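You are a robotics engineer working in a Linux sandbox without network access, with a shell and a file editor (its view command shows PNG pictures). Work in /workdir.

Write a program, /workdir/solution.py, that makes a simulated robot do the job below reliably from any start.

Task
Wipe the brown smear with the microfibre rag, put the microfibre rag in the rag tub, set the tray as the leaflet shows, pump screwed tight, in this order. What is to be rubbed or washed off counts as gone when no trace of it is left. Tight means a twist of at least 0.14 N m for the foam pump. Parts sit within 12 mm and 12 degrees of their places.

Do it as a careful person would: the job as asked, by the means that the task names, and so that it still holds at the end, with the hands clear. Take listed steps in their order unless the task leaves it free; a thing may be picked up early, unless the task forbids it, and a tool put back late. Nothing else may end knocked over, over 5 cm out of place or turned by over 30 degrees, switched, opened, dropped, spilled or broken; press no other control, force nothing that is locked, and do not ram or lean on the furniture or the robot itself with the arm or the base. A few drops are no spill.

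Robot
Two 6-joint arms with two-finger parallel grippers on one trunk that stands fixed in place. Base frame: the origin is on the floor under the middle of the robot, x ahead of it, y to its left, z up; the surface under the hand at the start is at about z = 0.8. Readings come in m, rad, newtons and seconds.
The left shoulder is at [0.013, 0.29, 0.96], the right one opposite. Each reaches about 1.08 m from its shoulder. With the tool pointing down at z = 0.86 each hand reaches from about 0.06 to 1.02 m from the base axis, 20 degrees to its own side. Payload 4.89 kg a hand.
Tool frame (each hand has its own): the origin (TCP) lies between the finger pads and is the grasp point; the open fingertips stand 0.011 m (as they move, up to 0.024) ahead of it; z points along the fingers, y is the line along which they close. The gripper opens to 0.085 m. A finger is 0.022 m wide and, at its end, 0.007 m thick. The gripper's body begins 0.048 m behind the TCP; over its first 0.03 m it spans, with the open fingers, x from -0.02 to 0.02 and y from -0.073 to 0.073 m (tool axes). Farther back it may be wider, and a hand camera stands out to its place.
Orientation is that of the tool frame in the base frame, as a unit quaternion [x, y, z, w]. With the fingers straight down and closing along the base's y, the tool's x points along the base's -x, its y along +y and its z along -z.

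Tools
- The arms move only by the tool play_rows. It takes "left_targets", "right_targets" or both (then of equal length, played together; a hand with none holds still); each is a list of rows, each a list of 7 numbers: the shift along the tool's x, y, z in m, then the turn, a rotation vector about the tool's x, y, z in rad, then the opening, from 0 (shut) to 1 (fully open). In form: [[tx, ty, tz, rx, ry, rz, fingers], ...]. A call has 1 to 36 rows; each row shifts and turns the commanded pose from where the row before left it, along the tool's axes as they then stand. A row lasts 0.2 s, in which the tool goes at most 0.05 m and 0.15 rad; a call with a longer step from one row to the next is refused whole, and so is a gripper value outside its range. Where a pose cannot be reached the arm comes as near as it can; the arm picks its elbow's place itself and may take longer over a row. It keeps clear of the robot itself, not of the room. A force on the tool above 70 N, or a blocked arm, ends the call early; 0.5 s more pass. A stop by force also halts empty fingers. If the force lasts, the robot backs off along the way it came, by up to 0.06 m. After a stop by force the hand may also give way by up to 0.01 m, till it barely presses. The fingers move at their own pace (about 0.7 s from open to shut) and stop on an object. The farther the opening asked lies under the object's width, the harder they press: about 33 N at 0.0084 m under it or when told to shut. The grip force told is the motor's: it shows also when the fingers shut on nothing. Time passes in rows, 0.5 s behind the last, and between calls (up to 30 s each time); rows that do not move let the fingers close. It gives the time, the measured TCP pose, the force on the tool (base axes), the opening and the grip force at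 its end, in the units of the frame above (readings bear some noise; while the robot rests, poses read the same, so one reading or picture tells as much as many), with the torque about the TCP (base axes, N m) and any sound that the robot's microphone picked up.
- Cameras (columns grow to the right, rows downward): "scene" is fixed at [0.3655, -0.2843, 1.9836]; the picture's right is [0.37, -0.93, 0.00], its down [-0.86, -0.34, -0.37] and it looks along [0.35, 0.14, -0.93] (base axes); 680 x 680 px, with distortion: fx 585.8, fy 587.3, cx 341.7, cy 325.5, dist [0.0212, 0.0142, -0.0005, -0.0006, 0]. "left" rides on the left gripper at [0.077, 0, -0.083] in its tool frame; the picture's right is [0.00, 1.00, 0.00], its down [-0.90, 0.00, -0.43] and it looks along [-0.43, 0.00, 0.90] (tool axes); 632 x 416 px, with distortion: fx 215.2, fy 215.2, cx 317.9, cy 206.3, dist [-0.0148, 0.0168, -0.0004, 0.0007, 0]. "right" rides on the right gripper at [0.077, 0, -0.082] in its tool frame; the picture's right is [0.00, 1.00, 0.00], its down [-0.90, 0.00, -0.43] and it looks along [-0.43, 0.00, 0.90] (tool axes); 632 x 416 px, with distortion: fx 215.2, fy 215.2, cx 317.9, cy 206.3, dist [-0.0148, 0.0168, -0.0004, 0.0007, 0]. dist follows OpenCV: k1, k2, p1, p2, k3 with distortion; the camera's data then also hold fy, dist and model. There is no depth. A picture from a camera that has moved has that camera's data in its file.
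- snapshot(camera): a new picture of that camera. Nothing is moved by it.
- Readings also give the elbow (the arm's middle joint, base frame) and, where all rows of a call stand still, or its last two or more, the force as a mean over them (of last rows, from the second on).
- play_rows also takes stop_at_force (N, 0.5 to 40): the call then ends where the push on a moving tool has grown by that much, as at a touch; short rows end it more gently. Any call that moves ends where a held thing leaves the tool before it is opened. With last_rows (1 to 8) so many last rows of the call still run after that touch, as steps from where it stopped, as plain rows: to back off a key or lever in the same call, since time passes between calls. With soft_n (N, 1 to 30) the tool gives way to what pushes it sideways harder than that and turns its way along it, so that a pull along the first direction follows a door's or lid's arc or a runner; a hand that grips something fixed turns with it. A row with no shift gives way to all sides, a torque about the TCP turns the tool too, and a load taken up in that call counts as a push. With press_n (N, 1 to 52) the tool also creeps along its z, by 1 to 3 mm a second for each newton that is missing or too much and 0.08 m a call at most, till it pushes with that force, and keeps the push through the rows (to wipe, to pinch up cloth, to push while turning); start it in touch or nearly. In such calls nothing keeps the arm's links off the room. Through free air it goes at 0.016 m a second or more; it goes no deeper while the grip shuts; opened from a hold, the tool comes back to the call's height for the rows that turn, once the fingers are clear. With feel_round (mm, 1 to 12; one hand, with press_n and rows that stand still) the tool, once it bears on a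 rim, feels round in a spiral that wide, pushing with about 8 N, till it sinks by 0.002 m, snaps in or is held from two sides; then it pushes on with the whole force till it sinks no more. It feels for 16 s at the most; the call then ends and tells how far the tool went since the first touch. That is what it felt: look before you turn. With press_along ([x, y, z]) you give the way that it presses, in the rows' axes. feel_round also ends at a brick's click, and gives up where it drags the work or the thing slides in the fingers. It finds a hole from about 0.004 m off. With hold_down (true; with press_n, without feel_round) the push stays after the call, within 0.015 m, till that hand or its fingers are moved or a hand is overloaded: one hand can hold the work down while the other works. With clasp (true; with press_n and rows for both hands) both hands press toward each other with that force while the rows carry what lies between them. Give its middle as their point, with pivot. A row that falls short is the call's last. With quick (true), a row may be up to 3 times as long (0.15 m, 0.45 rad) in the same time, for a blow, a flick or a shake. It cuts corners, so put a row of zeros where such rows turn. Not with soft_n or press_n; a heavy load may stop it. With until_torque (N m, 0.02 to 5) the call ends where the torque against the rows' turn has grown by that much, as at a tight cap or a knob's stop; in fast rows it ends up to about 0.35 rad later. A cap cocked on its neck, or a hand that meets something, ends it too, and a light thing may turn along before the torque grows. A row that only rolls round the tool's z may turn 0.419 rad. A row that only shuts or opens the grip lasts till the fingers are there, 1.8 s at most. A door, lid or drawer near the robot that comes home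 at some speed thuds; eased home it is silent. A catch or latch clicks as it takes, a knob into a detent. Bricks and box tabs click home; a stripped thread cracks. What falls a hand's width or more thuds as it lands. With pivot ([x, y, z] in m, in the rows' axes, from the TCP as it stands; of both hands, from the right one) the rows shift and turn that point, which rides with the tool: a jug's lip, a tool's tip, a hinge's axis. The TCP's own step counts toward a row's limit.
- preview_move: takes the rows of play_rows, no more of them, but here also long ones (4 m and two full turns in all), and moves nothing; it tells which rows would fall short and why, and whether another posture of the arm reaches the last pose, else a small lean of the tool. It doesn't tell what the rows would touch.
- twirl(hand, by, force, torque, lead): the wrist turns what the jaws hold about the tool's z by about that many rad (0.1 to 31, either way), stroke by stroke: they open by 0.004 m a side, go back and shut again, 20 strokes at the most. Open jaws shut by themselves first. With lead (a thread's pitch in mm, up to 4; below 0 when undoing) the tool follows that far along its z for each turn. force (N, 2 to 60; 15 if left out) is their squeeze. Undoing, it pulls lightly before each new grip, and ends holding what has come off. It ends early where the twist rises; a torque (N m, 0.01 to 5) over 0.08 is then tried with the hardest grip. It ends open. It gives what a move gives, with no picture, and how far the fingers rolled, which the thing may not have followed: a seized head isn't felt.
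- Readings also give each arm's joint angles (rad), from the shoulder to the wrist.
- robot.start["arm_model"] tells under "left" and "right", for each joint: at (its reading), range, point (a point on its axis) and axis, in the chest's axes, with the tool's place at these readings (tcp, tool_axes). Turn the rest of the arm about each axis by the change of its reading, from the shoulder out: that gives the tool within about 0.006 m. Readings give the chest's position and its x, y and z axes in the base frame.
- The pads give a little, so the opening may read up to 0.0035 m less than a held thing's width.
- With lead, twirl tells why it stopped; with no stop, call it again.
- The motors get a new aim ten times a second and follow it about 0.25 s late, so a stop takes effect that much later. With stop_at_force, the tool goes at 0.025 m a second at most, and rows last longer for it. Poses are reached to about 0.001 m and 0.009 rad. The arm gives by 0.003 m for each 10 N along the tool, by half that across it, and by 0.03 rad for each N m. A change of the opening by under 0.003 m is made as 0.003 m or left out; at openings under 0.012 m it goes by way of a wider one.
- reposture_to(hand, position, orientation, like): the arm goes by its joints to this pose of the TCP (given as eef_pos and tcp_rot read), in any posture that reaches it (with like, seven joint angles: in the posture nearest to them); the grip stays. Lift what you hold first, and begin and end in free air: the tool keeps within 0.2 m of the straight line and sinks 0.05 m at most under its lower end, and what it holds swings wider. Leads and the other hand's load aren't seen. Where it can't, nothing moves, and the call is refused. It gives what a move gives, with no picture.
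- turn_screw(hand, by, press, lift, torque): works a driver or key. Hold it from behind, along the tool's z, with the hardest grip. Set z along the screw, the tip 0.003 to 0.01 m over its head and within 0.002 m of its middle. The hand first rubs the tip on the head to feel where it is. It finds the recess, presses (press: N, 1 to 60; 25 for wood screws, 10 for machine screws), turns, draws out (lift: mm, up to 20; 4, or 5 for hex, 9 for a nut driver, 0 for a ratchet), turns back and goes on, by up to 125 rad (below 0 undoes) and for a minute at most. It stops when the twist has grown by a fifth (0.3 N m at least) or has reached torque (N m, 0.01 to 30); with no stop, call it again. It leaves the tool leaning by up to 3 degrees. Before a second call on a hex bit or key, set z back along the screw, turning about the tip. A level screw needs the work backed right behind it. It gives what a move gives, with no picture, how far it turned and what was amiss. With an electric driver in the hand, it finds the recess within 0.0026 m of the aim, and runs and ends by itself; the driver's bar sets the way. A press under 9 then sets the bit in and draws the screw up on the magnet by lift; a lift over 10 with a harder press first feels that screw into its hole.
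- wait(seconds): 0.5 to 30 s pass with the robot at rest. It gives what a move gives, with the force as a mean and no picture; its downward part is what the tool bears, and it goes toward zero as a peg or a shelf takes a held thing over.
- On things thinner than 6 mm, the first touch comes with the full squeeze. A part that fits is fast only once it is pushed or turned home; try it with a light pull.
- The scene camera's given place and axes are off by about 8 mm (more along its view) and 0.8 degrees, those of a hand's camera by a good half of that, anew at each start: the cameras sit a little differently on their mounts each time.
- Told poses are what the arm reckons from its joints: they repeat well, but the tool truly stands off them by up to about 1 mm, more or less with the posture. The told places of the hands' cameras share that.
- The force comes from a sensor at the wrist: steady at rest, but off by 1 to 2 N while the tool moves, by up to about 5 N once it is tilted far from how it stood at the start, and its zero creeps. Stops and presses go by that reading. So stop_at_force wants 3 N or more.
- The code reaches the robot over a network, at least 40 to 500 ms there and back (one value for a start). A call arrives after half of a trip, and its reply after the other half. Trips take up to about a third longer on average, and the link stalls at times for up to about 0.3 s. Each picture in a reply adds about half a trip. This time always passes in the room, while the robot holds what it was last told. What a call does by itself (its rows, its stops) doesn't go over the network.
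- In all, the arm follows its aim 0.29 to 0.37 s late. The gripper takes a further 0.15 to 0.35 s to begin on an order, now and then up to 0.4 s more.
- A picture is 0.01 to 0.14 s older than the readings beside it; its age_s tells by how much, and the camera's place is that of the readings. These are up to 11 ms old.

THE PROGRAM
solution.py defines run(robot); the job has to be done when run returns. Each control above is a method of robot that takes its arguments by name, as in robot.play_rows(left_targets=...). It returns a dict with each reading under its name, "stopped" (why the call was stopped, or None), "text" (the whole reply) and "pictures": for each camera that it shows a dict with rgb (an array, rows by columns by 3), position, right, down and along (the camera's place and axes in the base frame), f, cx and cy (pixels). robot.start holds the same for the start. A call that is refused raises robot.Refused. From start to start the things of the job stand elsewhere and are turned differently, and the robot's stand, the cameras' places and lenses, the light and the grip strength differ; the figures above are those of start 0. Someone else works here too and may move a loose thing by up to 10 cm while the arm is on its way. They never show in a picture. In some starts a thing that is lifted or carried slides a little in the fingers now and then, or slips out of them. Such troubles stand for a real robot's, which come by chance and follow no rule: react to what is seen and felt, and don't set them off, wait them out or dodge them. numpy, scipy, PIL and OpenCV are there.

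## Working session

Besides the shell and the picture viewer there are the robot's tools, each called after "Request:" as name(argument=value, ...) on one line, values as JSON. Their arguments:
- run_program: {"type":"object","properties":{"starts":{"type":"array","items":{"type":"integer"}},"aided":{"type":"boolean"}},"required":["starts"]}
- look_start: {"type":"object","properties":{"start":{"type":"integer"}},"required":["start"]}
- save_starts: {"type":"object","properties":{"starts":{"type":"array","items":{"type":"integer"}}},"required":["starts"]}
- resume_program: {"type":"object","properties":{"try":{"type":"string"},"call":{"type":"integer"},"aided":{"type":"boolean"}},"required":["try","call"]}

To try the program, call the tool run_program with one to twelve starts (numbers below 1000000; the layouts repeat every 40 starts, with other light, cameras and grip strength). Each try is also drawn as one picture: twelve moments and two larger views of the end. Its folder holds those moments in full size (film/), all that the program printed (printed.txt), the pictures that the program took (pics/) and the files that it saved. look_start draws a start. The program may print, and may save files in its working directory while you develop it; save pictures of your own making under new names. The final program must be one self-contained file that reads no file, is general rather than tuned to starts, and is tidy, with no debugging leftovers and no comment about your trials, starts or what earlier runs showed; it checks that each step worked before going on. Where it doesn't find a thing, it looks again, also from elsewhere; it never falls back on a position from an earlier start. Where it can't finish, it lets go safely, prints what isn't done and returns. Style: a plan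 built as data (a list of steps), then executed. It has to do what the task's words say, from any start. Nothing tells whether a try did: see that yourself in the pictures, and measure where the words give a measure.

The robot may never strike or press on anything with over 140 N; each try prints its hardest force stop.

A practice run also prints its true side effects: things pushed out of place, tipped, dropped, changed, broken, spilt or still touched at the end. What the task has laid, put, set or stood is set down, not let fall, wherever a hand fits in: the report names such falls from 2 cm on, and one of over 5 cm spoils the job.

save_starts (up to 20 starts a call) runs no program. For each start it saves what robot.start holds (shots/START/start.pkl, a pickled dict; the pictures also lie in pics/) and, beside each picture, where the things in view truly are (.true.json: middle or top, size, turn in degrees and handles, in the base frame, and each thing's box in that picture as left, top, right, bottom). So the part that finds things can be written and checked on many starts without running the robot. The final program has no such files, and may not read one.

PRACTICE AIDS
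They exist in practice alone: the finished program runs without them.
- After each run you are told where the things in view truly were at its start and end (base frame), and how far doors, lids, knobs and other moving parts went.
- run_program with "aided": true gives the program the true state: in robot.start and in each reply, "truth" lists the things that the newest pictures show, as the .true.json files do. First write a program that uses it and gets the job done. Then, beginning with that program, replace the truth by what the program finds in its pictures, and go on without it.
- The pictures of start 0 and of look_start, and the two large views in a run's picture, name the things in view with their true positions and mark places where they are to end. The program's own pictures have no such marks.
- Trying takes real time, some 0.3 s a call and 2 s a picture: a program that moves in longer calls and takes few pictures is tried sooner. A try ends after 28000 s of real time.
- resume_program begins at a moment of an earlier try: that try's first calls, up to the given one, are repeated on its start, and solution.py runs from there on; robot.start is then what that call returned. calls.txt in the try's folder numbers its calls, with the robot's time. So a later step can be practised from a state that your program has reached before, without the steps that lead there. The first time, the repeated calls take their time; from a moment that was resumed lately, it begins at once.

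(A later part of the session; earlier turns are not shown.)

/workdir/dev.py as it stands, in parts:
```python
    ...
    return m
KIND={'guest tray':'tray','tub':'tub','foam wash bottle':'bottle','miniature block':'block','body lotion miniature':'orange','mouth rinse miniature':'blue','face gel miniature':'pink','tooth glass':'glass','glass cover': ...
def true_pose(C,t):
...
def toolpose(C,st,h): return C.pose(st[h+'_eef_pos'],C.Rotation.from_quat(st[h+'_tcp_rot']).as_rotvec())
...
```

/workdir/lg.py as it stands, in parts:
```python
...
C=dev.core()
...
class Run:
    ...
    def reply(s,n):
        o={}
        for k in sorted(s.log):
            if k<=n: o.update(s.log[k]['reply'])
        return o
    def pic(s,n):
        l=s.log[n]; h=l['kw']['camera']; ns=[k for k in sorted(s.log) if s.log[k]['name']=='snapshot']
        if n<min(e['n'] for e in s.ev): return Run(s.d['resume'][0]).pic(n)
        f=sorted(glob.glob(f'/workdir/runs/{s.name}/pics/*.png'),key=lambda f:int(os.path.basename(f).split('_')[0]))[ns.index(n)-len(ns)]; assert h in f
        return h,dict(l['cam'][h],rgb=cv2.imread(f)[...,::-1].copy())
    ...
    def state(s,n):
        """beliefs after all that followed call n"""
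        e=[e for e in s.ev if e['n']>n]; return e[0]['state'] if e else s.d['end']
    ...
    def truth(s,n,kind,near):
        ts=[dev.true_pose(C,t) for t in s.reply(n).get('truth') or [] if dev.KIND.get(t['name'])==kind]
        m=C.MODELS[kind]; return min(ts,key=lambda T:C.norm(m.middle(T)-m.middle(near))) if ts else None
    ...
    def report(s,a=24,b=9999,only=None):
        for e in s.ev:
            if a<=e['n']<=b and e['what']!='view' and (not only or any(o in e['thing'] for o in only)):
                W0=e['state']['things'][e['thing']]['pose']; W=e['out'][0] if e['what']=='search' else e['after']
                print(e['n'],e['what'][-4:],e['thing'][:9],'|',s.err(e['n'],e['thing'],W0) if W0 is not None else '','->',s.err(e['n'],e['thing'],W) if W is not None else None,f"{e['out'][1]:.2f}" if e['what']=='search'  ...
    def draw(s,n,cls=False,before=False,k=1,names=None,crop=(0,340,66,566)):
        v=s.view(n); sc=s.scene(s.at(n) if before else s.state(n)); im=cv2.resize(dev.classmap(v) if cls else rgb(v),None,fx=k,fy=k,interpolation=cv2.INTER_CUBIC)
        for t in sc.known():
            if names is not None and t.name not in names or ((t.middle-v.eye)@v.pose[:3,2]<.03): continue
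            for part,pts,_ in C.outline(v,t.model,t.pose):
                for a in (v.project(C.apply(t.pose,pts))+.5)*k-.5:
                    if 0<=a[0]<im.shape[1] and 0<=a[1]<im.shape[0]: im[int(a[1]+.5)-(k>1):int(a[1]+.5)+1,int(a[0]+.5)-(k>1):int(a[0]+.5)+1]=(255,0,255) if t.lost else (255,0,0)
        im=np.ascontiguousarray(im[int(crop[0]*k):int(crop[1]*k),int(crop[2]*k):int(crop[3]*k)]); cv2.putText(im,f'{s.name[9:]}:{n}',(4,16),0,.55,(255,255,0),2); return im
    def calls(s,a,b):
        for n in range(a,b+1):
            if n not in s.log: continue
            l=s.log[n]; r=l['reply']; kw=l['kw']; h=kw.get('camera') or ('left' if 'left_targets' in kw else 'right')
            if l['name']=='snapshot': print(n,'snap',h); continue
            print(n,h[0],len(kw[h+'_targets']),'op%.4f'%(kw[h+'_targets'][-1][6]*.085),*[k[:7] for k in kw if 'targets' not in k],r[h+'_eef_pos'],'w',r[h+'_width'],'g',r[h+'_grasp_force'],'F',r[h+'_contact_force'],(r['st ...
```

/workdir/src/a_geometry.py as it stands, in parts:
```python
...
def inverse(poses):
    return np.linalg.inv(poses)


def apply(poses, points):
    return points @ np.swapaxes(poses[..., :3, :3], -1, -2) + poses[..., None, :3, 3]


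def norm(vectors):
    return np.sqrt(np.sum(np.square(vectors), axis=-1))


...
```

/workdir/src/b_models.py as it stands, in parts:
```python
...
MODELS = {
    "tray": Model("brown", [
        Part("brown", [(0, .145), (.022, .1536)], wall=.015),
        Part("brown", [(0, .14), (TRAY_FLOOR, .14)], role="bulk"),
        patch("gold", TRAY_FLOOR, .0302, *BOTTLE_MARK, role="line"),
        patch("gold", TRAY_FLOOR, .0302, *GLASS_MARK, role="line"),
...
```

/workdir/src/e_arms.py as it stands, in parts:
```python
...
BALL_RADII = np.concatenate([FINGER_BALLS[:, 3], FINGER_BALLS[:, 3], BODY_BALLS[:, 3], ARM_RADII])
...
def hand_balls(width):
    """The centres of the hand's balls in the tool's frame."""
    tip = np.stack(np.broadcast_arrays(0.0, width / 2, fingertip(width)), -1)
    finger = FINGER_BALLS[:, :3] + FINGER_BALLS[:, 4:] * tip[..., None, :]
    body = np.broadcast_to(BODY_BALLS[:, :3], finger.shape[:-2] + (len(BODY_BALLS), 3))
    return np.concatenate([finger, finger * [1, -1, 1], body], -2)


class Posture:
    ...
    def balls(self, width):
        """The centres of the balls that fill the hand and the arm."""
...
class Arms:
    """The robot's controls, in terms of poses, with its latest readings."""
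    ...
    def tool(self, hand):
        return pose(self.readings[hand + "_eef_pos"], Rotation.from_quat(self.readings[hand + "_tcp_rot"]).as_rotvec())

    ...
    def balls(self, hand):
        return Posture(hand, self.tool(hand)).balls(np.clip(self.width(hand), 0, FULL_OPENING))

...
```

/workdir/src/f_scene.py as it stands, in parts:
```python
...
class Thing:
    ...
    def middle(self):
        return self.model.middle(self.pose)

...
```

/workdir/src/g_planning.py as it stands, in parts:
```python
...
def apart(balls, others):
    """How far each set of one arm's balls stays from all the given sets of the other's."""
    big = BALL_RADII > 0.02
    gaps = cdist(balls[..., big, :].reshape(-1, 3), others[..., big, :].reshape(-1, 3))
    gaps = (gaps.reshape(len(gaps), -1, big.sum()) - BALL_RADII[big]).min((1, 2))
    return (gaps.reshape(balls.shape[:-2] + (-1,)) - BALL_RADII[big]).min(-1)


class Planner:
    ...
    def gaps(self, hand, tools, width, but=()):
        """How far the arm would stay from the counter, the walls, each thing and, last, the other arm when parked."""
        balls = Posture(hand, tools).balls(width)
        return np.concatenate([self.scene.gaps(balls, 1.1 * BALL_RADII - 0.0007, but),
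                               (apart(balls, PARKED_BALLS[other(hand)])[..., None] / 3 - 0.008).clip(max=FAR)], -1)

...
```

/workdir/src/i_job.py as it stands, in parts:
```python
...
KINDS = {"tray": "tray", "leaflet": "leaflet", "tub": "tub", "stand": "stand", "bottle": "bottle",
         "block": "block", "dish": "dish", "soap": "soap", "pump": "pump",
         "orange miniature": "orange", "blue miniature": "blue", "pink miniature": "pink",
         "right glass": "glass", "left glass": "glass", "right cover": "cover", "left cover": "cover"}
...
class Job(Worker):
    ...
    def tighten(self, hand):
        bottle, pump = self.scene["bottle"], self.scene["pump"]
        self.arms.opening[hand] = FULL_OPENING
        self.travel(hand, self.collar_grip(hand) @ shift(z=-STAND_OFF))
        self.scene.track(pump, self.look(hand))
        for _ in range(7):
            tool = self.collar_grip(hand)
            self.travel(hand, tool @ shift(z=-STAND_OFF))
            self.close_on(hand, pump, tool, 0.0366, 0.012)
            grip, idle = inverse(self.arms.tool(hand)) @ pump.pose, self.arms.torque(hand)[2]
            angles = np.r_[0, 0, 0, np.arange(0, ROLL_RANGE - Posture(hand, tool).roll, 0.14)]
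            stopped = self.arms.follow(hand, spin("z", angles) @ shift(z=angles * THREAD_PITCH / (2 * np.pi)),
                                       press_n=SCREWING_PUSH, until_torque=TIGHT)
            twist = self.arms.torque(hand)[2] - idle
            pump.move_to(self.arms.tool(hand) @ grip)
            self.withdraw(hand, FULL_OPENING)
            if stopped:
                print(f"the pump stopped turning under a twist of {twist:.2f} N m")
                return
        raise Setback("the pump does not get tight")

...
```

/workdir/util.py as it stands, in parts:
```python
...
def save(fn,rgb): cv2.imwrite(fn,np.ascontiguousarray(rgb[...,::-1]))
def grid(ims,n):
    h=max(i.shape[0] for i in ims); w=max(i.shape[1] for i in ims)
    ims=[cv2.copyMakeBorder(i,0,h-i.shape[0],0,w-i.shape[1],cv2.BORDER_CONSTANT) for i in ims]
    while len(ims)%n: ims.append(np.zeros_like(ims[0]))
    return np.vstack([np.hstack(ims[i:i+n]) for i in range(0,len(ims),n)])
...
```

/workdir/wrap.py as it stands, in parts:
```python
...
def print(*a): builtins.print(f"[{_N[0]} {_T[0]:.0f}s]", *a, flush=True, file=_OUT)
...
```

```bash
cd /workdir && export OMP_NUM_THREADS=1 && cat > t1.py <<'E'
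from lg import *
R=Run('017_start7'); R.calls(118,156)
for n in range(118,156):
    l=R.log[n]
    if 'until_torque' in l['kw']: print(n,l['reply']['right_ft_torque'],l['reply']['right_joint angles'][-1],l['reply']['text'][:600])
for r,n in (('017_start0',138),('017_start4',183),('017_start5',446),('017_start7',140)):
    R=Run(r); o=R.reply(n); A=C.Arms(types.SimpleNamespace(start=o)); b=R.state(n)['things']['bottle']['pose']
    print(r,'left',(A.tool('left')[:3,3]-b[:3,3]).round(3),'z',A.tool('left')[:3,2].round(2),'x',A.tool('left')[:3,0].round(2),'| right',(A.tool('right')[:3,3]-b[:3,3]).round(3),A.tool('right')[:3,0].round(2),'apart',C.apart(A.balls('left'),A.balls('right')))
E
python t1.py | cut -c1-700
```

```text
118 snap left
119 l 3 op0.0800 [0.6825, 0.0653, 0.8971] w 0.0799 g 0.0 F [1.9, -2.7, -2.0] 
120 l 13 op0.0800 stop_at [0.6683, 0.0178, 0.856] w 0.0799 g 0.0 F [2.3, -2.8, -2.3] 
121 l 1 op0.0420 [0.6683, 0.0178, 0.8562] w 0.0524 g 34.8 F [2.5, -3.1, -2.1] 
122 r 12 op0.0850 [0.6669, 0.0102, 1.0358] w 0.0853 g 0.1 F [0.0, -0.3, 0.1] 
123 snap right
124 r 1 op0.0850 [0.6665, 0.0118, 1.0336] w 0.0853 g 0.1 F [0.6, 0.6, 1.0] 
125 r 3 op0.0850 [0.6663, 0.0112, 1.0136] w 0.0853 g 0.1 F [0.5, 0.7, 0.6] 
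126 r 13 op0.0850 stop_at [0.6656, 0.012, 0.9485] w 0.0853 g 0.1 F [0.2, 1.3, 1.0] 
127 r 1 op0.0246 [0.6659, 0.0117, 0.9486] w 0.0372 g 34.7 F [1.3, 0.1, 1.8] 
128 r 25 op0.0246 press_n until_t [0.6665, 0.012, 0.9465] w 0.0372 g 34.6 F [2.7, 1.8, 9.3] 
129 r 1 op0.0850 [0.6664, 0.012, 0.9465] w 0.0853 g 0.1 F [0.7, 1.3, 0.5] 
130 r 4 op0.0850 [0.6659, 0.0116, 1.0263] w 0.0853 g 0.1 F [0.5, 0.2, 0.1] 
131 r 23 op0.0850 [0.6658, 0.0117, 1.0309] w 0.0853 g 0.0 F [0.1, 1.1, 0.2] 
132 r 3 op0.0850 [0.6671, 0.0116, 1.0123] w 0.0853 g 0.0 F [0.6, 1.3, 0.5] 
133 r 14 op0.0850 stop_at [0.6655, 0.0102, 0.9464] w 0.0853 g 0.0 F [0.6, 0.5, 0.2] 
134 r 1 op0.0246 [0.6653, 0.0102, 0.9469] w 0.0368 g 35.3 F [-0.2, 0.8, 1.0] 
135 r 25 op0.0246 press_n until_t [0.6669, 0.0119, 0.9448] w 0.0368 g 34.6 F [3.8, 4.3, 11.4] 
136 r 1 op0.0850 [0.6668, 0.0119, 0.9446] w 0.0853 g 0.1 F [0.6, 0.9, 1.2] 
137 r 4 op0.0850 [0.6659, 0.0104, 1.0243] w 0.0853 g 0.1 F [-0.1, 1.2, 0.0] 
138 r 23 op0.0850 [0.6656, 0.0106, 1.0286] w 0.0853 g 0.1 F [1.2, 0.8, 0.2] 
139 r 3 op0.0850 [0.6671, 0.0109, 1.0104] w 0.0853 g 0.0 F [0.0, 1.2, 0.7] 
140 r 14 op0.0850 stop_at [0.6661, 0.0118, 0.9441] w 0.0853 g 0.2 F [0.8, 1.2, 0.7] 
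141 r 1 op0.0246 [0.6663, 0.0116, 0.9443] w 0.0372 g 34.6 F [1.9, 0.5, 0.9] 
142 r 26 op0.0246 press_n until_t [0.6664, 0.0119, 0.9424] w 0.0372 g 34.5 F [-0.8, -0.6, 8.2] 
143 r 1 op0.0850 [0.6662, 0.0119, 0.9424] w 0.0848 g 0.1 F [-0.4, 1.3, 0.2] 
144 r 4 op0.0850 [0.6663, 0.0121, 1.0234] w 0.0848 g 0.1 F [0.5, 1.1, 0.1] 
145 r 23 op0.0850 [0.6657, 0.0121, 1.0275] w 0.0848 g 0.0 F [0.5, 1.7, 0.3] 
146 r 3 op0.0850 [0.6662, 0.0117, 1.0083] w 0.0848 g 0.0 F [-0.1, 0.6, 1.1] 
147 r 14 op0.0850 stop_at [0.6665, 0.0111, 0.9419] w 0.0848 g 0.1 F [0.3, 1.2, 0.6] 
148 r 1 op0.0246 [0.6663, 0.0112, 0.9426] w 0.0368 g 35.1 F [-0.3, 0.5, 2.0] 
149 r 25 op0.0246 press_n until_t [0.6666, 0.0117, 0.9427] w 0.0368 g 34.8 F [1.5, 1.4, 1.5] stopped in row 6 (right hand): the torque grew by the amount asked; th
150 r 1 op0.0850 [0.6664, 0.0117, 0.9424] w 0.0853 g 0.1 F [0.5, 1.6, 1.2] 
151 r 4 op0.0850 [0.6663, 0.0116, 1.0269] w 0.0853 g 0.0 F [0.6, 1.0, 0.1] 
152 l 1 op0.0800 [0.6683, 0.0179, 0.8563] w 0.0799 g 0.0 F [2.8, -2.8, -2.1] 
153 l 4 op0.0800 [0.6875, 0.0801, 0.9101] w 0.0799 g 0.0 F [3.1, -3.9, -2.5] 
154 l 16 op0.0800 [0.3304, 0.25, 1.1213] w 0.0799 g 0.1 F [1.2, -0.9, -0.8] 
155 r 5 op0.0850 [0.6167, -0.0355, 1.0225] w 0.0853 g 0.1 F [1.6, 1.6, 1.3] 
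156 snap right
128 [-0.1, -0.01, 0.04] 2.752 time: 313.0
left_eef_pos: [0.668, 0.018, 0.8562]
left_tcp_rot: [0.725, 0.542, -0.342, 0.251]
left_contact_force: [0.2, -2.5, -1.8]
left_ft_torque: [0.07, 0.11, -0.37]
left_width: 0.0524
left_grasp_force: 34.8
left_joint angles: [0.133, 0.73, 0.0, 1.524, 2.065, 0.71, -1.81]
left_elbow: [0.3399, 0.375, 1.2771]
right_eef_pos: [0.6665, 0.012, 0.9465]
right_tcp_rot: [0.916, 0.401, 0.002, -0.001]
right_contact_force: [2.7, 1.8, 9.3]
right_ft_torque: [-0.1, -0.01, 0.04]
right_width: 0.0372
right_grasp_force: 34.6
right_joint angles: [0.438, 0.644, 0.0, 1.215, 1.866, 1.569, 2.752]
right_elbow: [0.2881
135 [-0.15, 0.14, 0.06] 2.688 time: 336.2
left_eef_pos: [0.6679, 0.0175, 0.8563]
left_tcp_rot: [0.725, 0.543, -0.34, 0.253]
left_contact_force: [0.8, -4.7, -1.3]
left_ft_torque: [0.04, 0.09, -0.35]
left_width: 0.0524
left_grasp_force: 34.7
left_joint angles: [0.134, 0.728, 0.0, 1.525, 2.072, 0.712, -1.806]
left_elbow: [0.339, 0.3749, 1.277]
right_eef_pos: [0.6669, 0.0119, 0.9448]
right_tcp_rot: [0.903, 0.431, 0.002, -0.001]
right_contact_force: [3.8, 4.3, 11.4]
right_ft_torque: [-0.15, 0.14, 0.06]
right_width: 0.0368
right_grasp_force: 34.6
right_joint angles: [0.436, 0.648, 0.0, 1.216, 1.869, 1.569, 2.688]
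right_elbow: [0
142 [-0.18, 0.05, 0.27] 2.758 time: 359.2
left_eef_pos: [0.6682, 0.0181, 0.8562]
left_tcp_rot: [0.726, 0.54, -0.342, 0.252]
left_contact_force: [2.8, -1.1, -2.5]
left_ft_torque: [-0.09, 0.25, -0.59]
left_width: 0.0524
left_grasp_force: 34.1
left_joint angles: [0.133, 0.731, 0.0, 1.52, 2.058, 0.709, -1.819]
left_elbow: [0.3399, 0.3751, 1.276]
right_eef_pos: [0.6664, 0.0119, 0.9424]
right_tcp_rot: [0.917, 0.4, 0.0, 0.0]
right_contact_force: [-0.8, -0.6, 8.2]
right_ft_torque: [-0.18, 0.05, 0.27]
right_width: 0.0372
right_grasp_force: 34.5
right_joint angles: [0.438, 0.651, 0.0, 1.215, 1.864, 1.571, 2.758]
right_elbow: [0.29, 
149 [-0.1, -0.07, -0.25] -0.279 time: 377.7
left_eef_pos: [0.6679, 0.0176, 0.8563]
left_tcp_rot: [0.725, 0.543, -0.341, 0.253]
left_contact_force: [1.9, -4.6, -1.3]
left_ft_torque: [0.02, 0.29, -0.18]
left_width: 0.0524
left_grasp_force: 34.5
left_joint angles: [0.134, 0.728, 0.0, 1.527, 2.072, 0.709, -1.808]
left_elbow: [0.34, 0.375, 1.2769]
right_eef_pos: [0.6666, 0.0117, 0.9427]
right_tcp_rot: [-0.351, 0.936, 0.0, -0.001]
right_contact_force: [1.5, 1.4, 1.5]
right_ft_torque: [-0.1, -0.07, -0.25]
right_width: 0.0368
right_grasp_force: 34.8
right_joint angles: [0.438, 0.651, 0.0, 1.213, 1.862, 1.573, -0.279]
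right_elbow: [0
017_start0 left [-0.455  0.399  0.315] z [ 0. -0. -1.] x [-1. -0. -0.] | right [-0.    -0.     0.249] [ 0.52 -0.86 -0.  ] apart 0.3643761450296074
017_start4 left [-0.399  0.338  0.317] z [ 0.  0. -1.] x [-1.  0. -0.] | right [-0.    -0.     0.251] [-0.98 -0.21 -0.  ] apart 0.3600036487107656
017_start5 left [-0.309  0.354  0.317] z [ 0.01 -0.01 -1.  ] x [-1.   -0.   -0.01] | right [0.   0.   0.25] [-0.78 -0.63 -0.  ] apart 0.3301471133130636
017_start7 left [0.002 0.007 0.052] z [-0.22 -0.74 -0.64] x [ 0.18  0.61 -0.77] | right [-0.    0.    0.14] [-0.63 -0.78  0.  ] apart 0.055876707005811696
```

```bash
cd /workdir && export OMP_NUM_THREADS=1 && cat > t1.py <<'E'
from lg import *
R=Run('017_start7'); print(R.log[149]['reply']['text'][-520:]); print([R.log[n]['reply']['right_joint angles'][-1] for n in (127,128,134,135,141,142,148,149)])
for r,a,b in (('017_start7',110,160),('017_start0',118,190),('017_start4',120,230),('017_start5',420,496)):
    R=Run(r); last=None; out=[]
    for n in range(a,b):
        T={t['name']:t for t in R.log[n]['reply'].get('truth') or []}
        if 'foam pump' in T and 'foam wash bottle' in T:
            p,bo=T['foam pump'],T['foam wash bottle']; s=(p['centre'][2],p['yaw'],p['tilt'],bo['yaw'])
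            if s!=last: out.append(f'{n}:{s}'); last=s
    print(r,' '.join(out))
for r,a,b in (('017_start0',126,137),('017_start4',173,182),('017_start5',431,445)):
    R=Run(r)
    n=[n for n in range(a,b+1) if 'other arm' in (R.log[n]['reply'].get('stopped') or '')][0]
    o=R.reply(n); A=C.Arms(types.SimpleNamespace(start=o)); b=R.state(n)['things']['bottle']['pose']
    bl,br=A.balls('left'),A.balls('right'); D=C.cdist(bl,br)-C.BALL_RADII[:,None]-C.BALL_RADII; i,j=np.unravel_index(D.argmin(),D.shape)
    print(r,n,'left',(A.tool('left')[:3,3]-b[:3,3]).round(3),'z',A.tool('left')[:3,2].round(2),'x',A.tool('left')[:3,0].round(2),'| right',(A.tool('right')[:3,3]-b[:3,3]).round(3),'x',A.tool('right')[:3,0].round(2),'gap',D.min().round(3),C.hand_balls(.054)[i] if i<49 else i,C.hand_balls(.085)[j] if j<49 else j)
E
python t1.py | cut -c1-900
```

```text
 0.0, -0.001]
right_contact_force: [1.5, 1.4, 1.5]
right_ft_torque: [-0.1, -0.07, -0.25]
right_width: 0.0368
right_grasp_force: 34.8
right_joint angles: [0.438, 0.651, 0.0, 1.213, 1.862, 1.573, -0.279]
right_elbow: [0.2901, -0.3041, 1.2981]
right joints allow a turn about the tool's z of: [3.316, -2.618]
chest position: [-0.0001, -0.0, 0.9601]
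chest axes: [[1.0, 0.0, 0.0], [0.0, 1.0, 0.0], [0.0, 0.0, 1.0]]
stopped in row 6 (right hand): the torque grew by the amount asked; the commanded pose is now the measured one
[-0.321, 2.752, -0.391, 2.688, -0.45, 2.758, -0.387, -0.279]
017_start7 110:(1.036, 141.0, 1, -93.0) 111:(1.02, 140.0, 1, -93.0) 112:(0.91, 141.0, 1, -93.0) 113:(0.91, 141.0, 0, -93.0) 121:(0.91, 141.0, 0, -94.0) 128:(0.908, -36.0, 0, -94.0) 129:(0.908, -36.0, 0, -93.0) 135:(0.906, 148.0, 0, -93.0) 142:(0.904, -36.0, 0, -94.0) 143:(0.904, -35.0, 0, -93.0) 149:(0.904, -36.0, 0, -93.0) 150:(0.904, -36.0, 0, -94.0)
017_start0 118:(1.018, 32.0, 1, -89.0) 119:(0.91, 32.0, 0, -89.0)
017_start4 120:(0.856, -117.0, 91, -95.0) 121:(1.031, -92.0, 15, -95.0) 123:(1.015, -92.0, 15, -95.0) 124:(0.927, -94.0, 18, -95.0) 125:(1.032, -94.0, 18, -95.0) 127:(1.015, -92.0, 18, -95.0) 128:(0.927, -92.0, 18, -95.0) 129:(1.031, -92.0, 18, -95.0) 131:(1.015, -92.0, 18, -95.0) 132:(0.927, -92.0, 17, -94.0) 133:(1.03, -91.0, 17, -94.0) 134:(1.032, -92.0, 17, -94.0) 136:(1.014, -92.0, 18, -94.0) 137:(0.928, -92.0, 18, -94.0) 138:(1.031, -92.0, 18, -94.0) 141:(1.014, -92.0, 18, -94.0) 142:(0.928, -92.0, 18, -94.0) 143:(1.031, -93.0, 19, -94.0) 145:(1.014, -91.0, 18, -94.0) 146:(0.927, -90.0, 17, -94.0) 147:(1.031, -90.0, 18, -94.0) 148:(0.836, -163.0, 92, -94.0) 150:(0.822, -158.0, 88, -94.0) 151:(0.811, -147.0, 79, -94.0) 152:(0.817, -170.0, 93, -94.0) 159:(0.818, -172.0, 93, -94.0) 160:(0.857, -172.0, 93, -94.0) 162:(1.039, -93.0, 3, -94.0) 164:(1.021, -89.0, 1, -94.0) 165:(0.91, -89.
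017_start5 420:(1.02, 3.0, 1, -88.0) 421:(0.91, 3.0, 1, -88.0) 422:(0.91, 3.0, 0, -88.0) 436:(0.907, 115.0, 0, -88.0) 438:(0.907, 115.0, 1, -88.0) 444:(0.907, 115.0, 0, -88.0)
017_start0 133 left [-0.006 -0.001  0.051] z [ 0.74  0.22 -0.64] x [-0.61 -0.18 -0.77] | right [0.    0.    0.165] x [ 0.52 -0.86 -0.  ] gap 0.01 [ 0.   0.  -0.1] [-0.0068  0.0465  0.007 ]
017_start4 178 left [0.002 0.006 0.051] z [-0.23 -0.73 -0.64] x [ 0.2   0.61 -0.77] | right [0.    0.    0.166] x [-0.98 -0.21 -0.  ] gap 0.013 [ 0.   0.  -0.1] [-0.0068  0.0465  0.007 ]
017_start5 441 left [-0.005  0.004  0.053] z [ 0.57 -0.53 -0.63] x [-0.46  0.43 -0.78] | right [0.    0.    0.166] x [-0.78 -0.63 -0.  ] gap 0.009 [ 0.   0.  -0.1] [0.0068 0.0465 0.007 ]
```

```bash
cd /workdir && ls runs/017_start0/film runs/017_start4/film | head -40; python -c "
import cv2
im=cv2.imread('runs/017_start7/film.png'); print(im.shape)"
```

```text
runs/017_start0/film:
00_0s.png
01_23s.png
02_71s.png
03_102s.png
04_136s.png
05_184s.png
06_234s.png
07_291s.png
08_365s.png
09_478s.png
10_596s.png
11_732s.png

runs/017_start4/film:
00_0s.png
01_26s.png
02_89s.png
03_114s.png
04_168s.png
05_226s.png
06_323s.png
07_405s.png
08_557s.png
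09_687s.png
10_891s.png
11_960s.png
(1000, 1280, 3)
```

View /workdir/runs/017_start7/film.png

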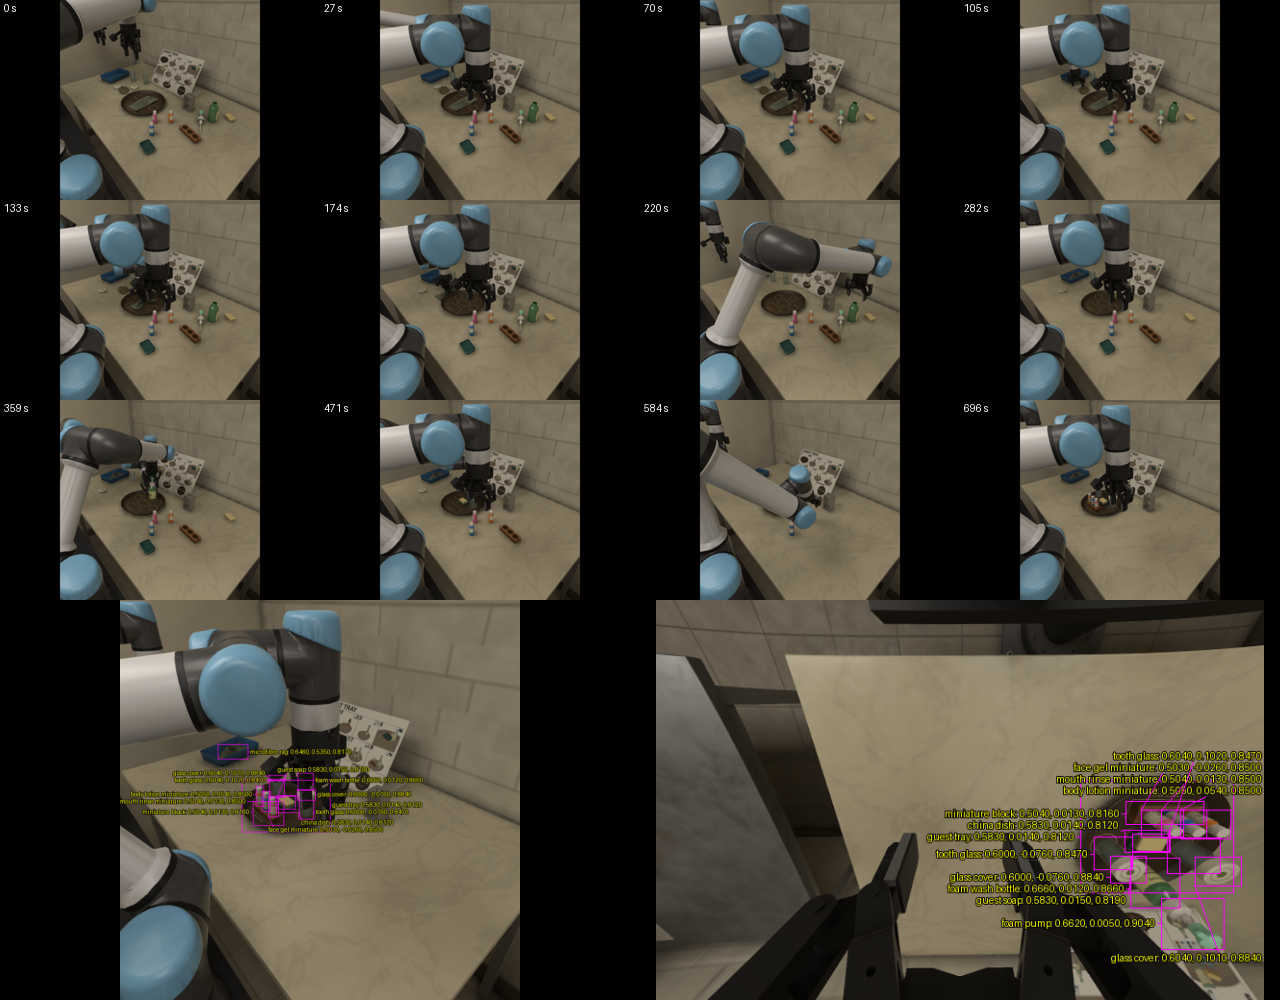

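```bash
cd /workdir && export OMP_NUM_THREADS=1 && cat > t1.py <<'E'
from lg import *
ims=[]
def sn(R,a,b): return [n for n in range(a,b+1) if R.log[n]['name']=='snapshot']
R=Run('017_start4'); R.report(100,129,['pump']); R.calls(104,110); R.calls(116,125); ims+=[R.draw(n,names=['pump','bottle'],crop=(40,380,116,516)) for n in sn(R,107,123)[-4:]]
R=Run('017_start0'); R.report(314,345,['blue','block']); R.calls(274,279); ims+=[R.draw(n,names=['blue miniature','block'],crop=(40,380,116,516)) for n in sn(R,318,328)[:2]]
R=Run('017_start5'); R.calls(630,636); ims+=[R.draw(n,crop=(40,380,116,516)) for n in (630,636)]+[R.draw(n,cls=c,crop=(40,380,116,516)) for n in (116,148) for c in (0,1)]
save('v/a.png',grid(ims,4))
E
python t1.py | cut -c1-200
```

```text
101 rack pump | -0.7,-2.1,-0.4 12d lean78/78 -> 0.8,-1.6,-0.6 1d lean78/78 
103 rack pump | 0.8,-1.6,-0.6 1d lean78/78 -> 0.7,-1.3,-0.6 1d lean78/78 
108 hand pump | 2.4,-0.7,0.2 1d lean78/78 -> 1.3,-0.1,0.2 1d lean78/78 LOST
111 rack pump | -28.9,15.9,-5.4 91d lean78/93 -> -0.6,2.3,-3.0 48d lean78/93 
113 arch pump | -0.6,2.3,-3.0 48d lean78/93 -> 3.3,-1.8,2.9 7d lean93/93 0.73
113 rack pump | -0.6,2.3,-3.0 48d lean78/93 -> -1.1,5.4,-3.9 57d lean78/93 
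115 arch pump | -1.1,5.4,-3.9 57d lean78/93 -> 2.6,-2.1,2.9 7d lean93/93 0.70
115 rack pump | -1.1,5.4,-3.9 57d lean78/93 -> -1.1,5.7,-3.9 57d lean78/93 
120 hand pump | -3.2,6.0,-3.3 56d lean78/91 -> -3.4,5.4,-4.6 52d lean77/91 LOST
122 hand pump | 2.0,7.2,4.7 31d -> 1.7,7.4,4.2 31d LOST
126 hand pump | 1.3,8.1,3.9 29d -> 1.6,7.9,4.2 31d LOST
104 r 3 op0.0583 [0.6185, -0.3321, 0.8923] w 0.0583 g 0.0 F [0.3, 2.1, -0.9] 
105 r 13 op0.0583 stop_at [0.6448, -0.3486, 0.8356] w 0.0583 g 0.0 F [-0.8, 1.6, -0.8] 
106 r 1 op0.0246 [0.6447, -0.3486, 0.8357] w 0.0372 g 33.0 F [-0.6, 1.4, -0.6] 
107 r 3 op0.0246 [0.6451, -0.3488, 0.8749] w 0.0372 g 32.9 F [-0.1, 1.9, -1.1] 
108 snap right
109 r 17 op0.0246 [0.6448, -0.3489, 0.9608] w 0.0243 g 0.1 F [0.5, 2.0, -0.7] stopped in row 5 (right hand): the held thing left the tool; the comma
110 r 16 op0.0246 [0.539, -0.4877, 1.0859] w 0.0243 g 0.0 F [-1.0, 0.4, -0.3] 
116 r 3 op0.0626 [0.6436, -0.3435, 0.8934] w 0.0623 g 0.0 F [-0.4, 0.8, -1.1] 
117 r 13 op0.0626 stop_at [0.6705, -0.3577, 0.8366] w 0.0623 g 0.0 F [0.1, 2.0, -1.3] 
118 r 1 op0.0246 [0.6706, -0.3578, 0.8366] w 0.0376 g 32.9 F [0.0, 2.2, -0.2] 
119 r 3 op0.0246 [0.6708, -0.3579, 0.8762] w 0.0376 g 32.4 F [-0.1, 1.5, -1.3] 
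120 snap right
121 r 14 op0.0246 [0.7323, -0.0999, 1.0671] w 0.0376 g 32.9 F [-1.8, -0.7, 2.5] 
122 snap right
123 r 3 op0.0246 [0.7332, -0.1004, 1.0516] w 0.0376 g 33.0 F [-1.4, 0.0, 2.0] 
124 r 27 op0.0246 stop_at [0.7331, -0.1003, 0.9637] w 0.0376 g 32.6 F [-1.3, -1.2, 4.6] stopped in row 22 (right hand): the force on the tool changed by as mu
125 r 7 op0.0246 [0.7329, -0.1005, 1.0676] w 0.0376 g 32.4 F [-1.4, -0.3, 1.7] 
315 rack blue mini | -1.3,-0.0,0.0 1d -> -1.3,0.2,0.0 1d 
320 hand blue mini | -0.1,0.5,0.3 1d -> 0.3,-0.4,-0.1 1d LOST
322 hand blue mini | -0.2,0.7,-0.6 1d -> -0.2,1.1,-1.6 3d LOST
322 rack block | 0.0,-1.1,-0.0 0d -> 0.4,-1.5,-0.0 0d 
326 hand blue mini | -0.7,0.3,-0.9 3d -> -0.7,0.6,-1.4 3d LOST
326 rack block | 0.4,-1.5,-0.0 0d -> 0.2,-1.9,-0.0 0d 
330 hand blue mini | -0.8,0.7,-2.0 3d -> -0.9,0.8,-2.3 3d LOST
330 rack block | 0.2,-1.9,-0.0 0d -> 0.0,-2.0,-0.0 0d 
335 hand blue mini | -0.3,1.0,-2.0 2d -> -0.3,1.1,-2.1 2d LOST
335 rack block | 0.0,-2.0,-0.0 0d -> 0.3,-1.9,-0.0 0d 
340 hand blue mini | -0.5,1.0,-2.8 2d -> -0.5,1.0,-2.8 4d LOST
340 rack block | 0.3,-1.9,-0.0 0d -> 0.1,-1.8,-0.0 0d 
345 rack blue mini | -0.9,-1.8,-0.0 5d -> -0.1,-0.6,-0.0 5d 
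274 snap right
275 r 3 op0.0680 [0.6983, -0.3933, 0.8933] w 0.0683 g 0.1 F [0.9, -0.1, -0.3] 
276 r 14 op0.0680 stop_at [0.6988, -0.3933, 0.8272] w 0.0683 g 0.0 F [1.1, 0.3, 0.4] 
277 r 1 op0.0330 [0.6988, -0.3929, 0.8272] w 0.042 g 32.6 F [1.1, -0.2, -0.1] 
278 r 3 op0.0330 [0.6988, -0.3929, 0.8669] w 0.042 g 0.1 F [1.1, 0.3, -0.4] 
279 l 1 op0.0840 [0.3298, 0.2485, 1.1205] w 0.0843 g 0.1 F [-0.6, 0.0, -0.1] stopped in row 1 (right hand): the held thing left the tool; the comma
630 snap right
631 r 3 op0.0530 [0.7575, -0.5443, 0.9309] w 0.0525 g 0.2 F [0.6, -0.4, 0.8] 
632 r 13 op0.0530 stop_at [0.758, -0.5435, 0.8655] w 0.0525 g 0.0 F [0.4, -0.9, 0.8] 
633 r 1 op0.0180 [0.7579, -0.5439, 0.8663] w 0.0267 g 34.9 F [0.2, -0.6, 3.4] 
634 r 3 op0.0180 [0.7581, -0.5436, 0.905] w 0.0267 g 0.1 F [1.1, -1.1, 0.6] 
635 r 11 op0.0180 [0.7312, -0.5434, 1.0495] w 0.0265 g 34.9 F [1.0, -0.4, 0.8] 
636 snap right
```

View /workdir/v/a.png

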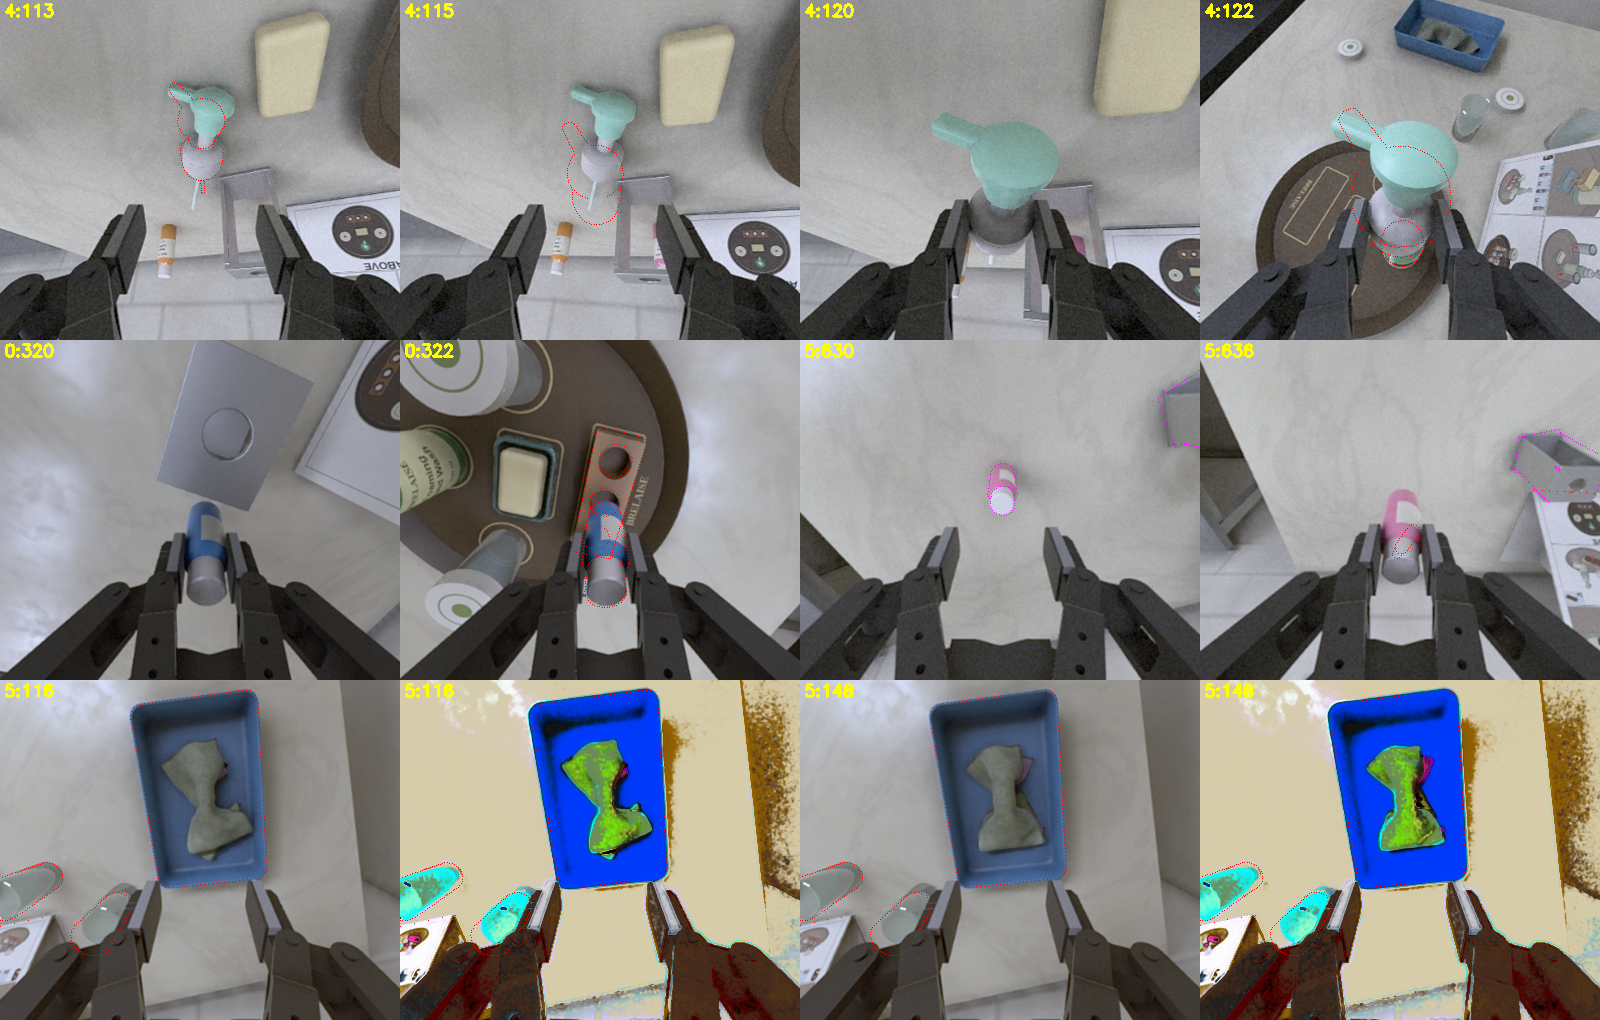

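```bash
cd /workdir && export OMP_NUM_THREADS=1 && cat > slide.py <<'E'
"""true slides in hand, low-force readings: python slide.py run starts"""
from lg import *
for s in sys.argv[2:]:
    R=Run(f'{sys.argv[1]}_start{s}'); out=[]
    ev=[e for e in R.ev if e['what']=='view']; first={}; o={}
    for n in sorted(R.log):
        o.update(R.log[n]['reply']); st=([e for e in ev if e['n']>=n] or [ev[-1]])[0]['state']; j=st['job']
        if not j['held'] or 'truth' not in R.log[n]['reply']: first={}; continue
        h=j['hand']; name=j['held']; k=C.KINDS[name]; T=dev.toolpose(C,o,h)
        if abs(o[h+'_width']-st['opening'][h])>.014 or o[h+'_width']<st['opening'][h]+.001: continue
        ts=[t for t in o['truth'] if dev.KIND.get(t['name'])==k]
        if not ts: continue
        t=min(ts,key=lambda t:C.norm(np.array(t['centre'])-T[:3,3])); p=C.apply(C.inverse(T),np.array([t['centre']]))[0]*1000
        if o[h+'_grasp_force']<1.5: out.append(f'{n}:weak')
        if name in first and C.norm(p-first[name])>2.2: out.append(f"{n}:{name[:9]} d{(p-first[name]).round(0)} tilt{t['tilt']}"); first[name]=p
        first.setdefault(name,p)
    print(s,' '.join(out))
E
python slide.py 017 0 4 5 7; cat > t1.py <<'E'
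from lg import *
for s in (0,4,5,7):
    R=Run(f'017_start{s}'); out=[]
    for e in R.ev:
        if e['what']=='track':
            W=e['after']; k=C.KINDS[e['thing']]; T=R.truth(e['n'],k,W) if k not in('leaflet','stand') else None
            d=C.norm(C.MODELS[k].middle(W)-C.MODELS[k].middle(T)) if T is not None else 0
            if not e['out'] or d>.003: out.append(f"{e['n']}:{e['thing'][:9]}{'' if e['out'] else ' LOST'} {d*1000:.0f}")
    print(s,len(out),'; '.join(out[:28]))
E
python t1.py
```

```text
0 55:left cove d[ 0. -0.  4.] tilt2 189:weak 190:weak 190:dish d[  0.  -1. -66.] tilt0 289:block d[0. 0. 4.] tilt0
4 129:pump d[-2.  0. -1.] tilt18
5 516:soap d[-1.  1.  4.] tilt0
7 
0 0 
4 18 111:pump 4; 113:pump 7; 115:pump 7; 135:bottle 3; 140:bottle 3; 144:bottle 3; 154:pump 4; 154:pump 4; 156:pump 4; 168:pump 3; 191:pump 3; 206:pump 3; 221:pump 4; 341:right cov LOST 2; 377:right cov LOST 3; 386:right cov 3; 395:pump 4; 395:left cove 4
5 13 35:right cov LOST 87; 35:right cov LOST 87; 39:left glas 10; 116:left glas 22; 410:pump 19; 412:pump 19; 424:pump 16; 432:pump 16; 579:stand LOST 0; 628:right cov LOST 1; 630:stand LOST 0; 636:stand LOST 0; 636:pink mini LOST 177
7 7 101:pump 4; 103:pump 4; 123:pump 4; 156:pump 3; 272:pump 3; 313:pump 3; 315:pump 3
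```

```bash
cd /workdir && export OMP_NUM_THREADS=1 && cat > t1.py <<'E'
from lg import *
R=Run('017_start5'); R.report(0,434,['pump']); ims=[]
for n in (410,412,424,432): ims+=[R.draw(n,cls=c,crop=(40,380,116,516),names=['pump']) for c in (0,1)]
ims+=[R.draw(39,crop=(0,340,200,600)),R.draw(628,crop=(0,340,116,516)),R.draw(579,crop=(0,340,0,400))]
R=Run('017_start4'); ims+=[R.draw(341,crop=(0,340,116,516))]
save('v/a.png',grid(ims,4))
E
python t1.py | cut -c1-200
```

```text
25 arch pump |  -> -2.5,5.6,17.3 133d lean77/78 0.47
410 rack pump | -2.9,-4.8,4.3 33d lean78/78 -> 0.9,2.2,18.7 167d lean78/78 
412 rack pump | 0.9,2.2,18.7 167d lean78/78 -> 2.8,1.7,18.7 167d lean78/78 
417 hand pump | 3.0,1.6,18.3 166d lean77/78 -> 3.2,1.7,18.5 166d lean77/78 LOST
419 hand pump | -2.7,19.6,-0.2 166d -> -2.8,19.7,-0.9 166d LOST
424 rack pump | -3.3,16.7,-2.5 166d -> -3.0,15.7,-2.5 166d 
432 rack pump | -3.0,15.7,-2.5 166d -> -3.0,15.7,-2.5 166d 
```

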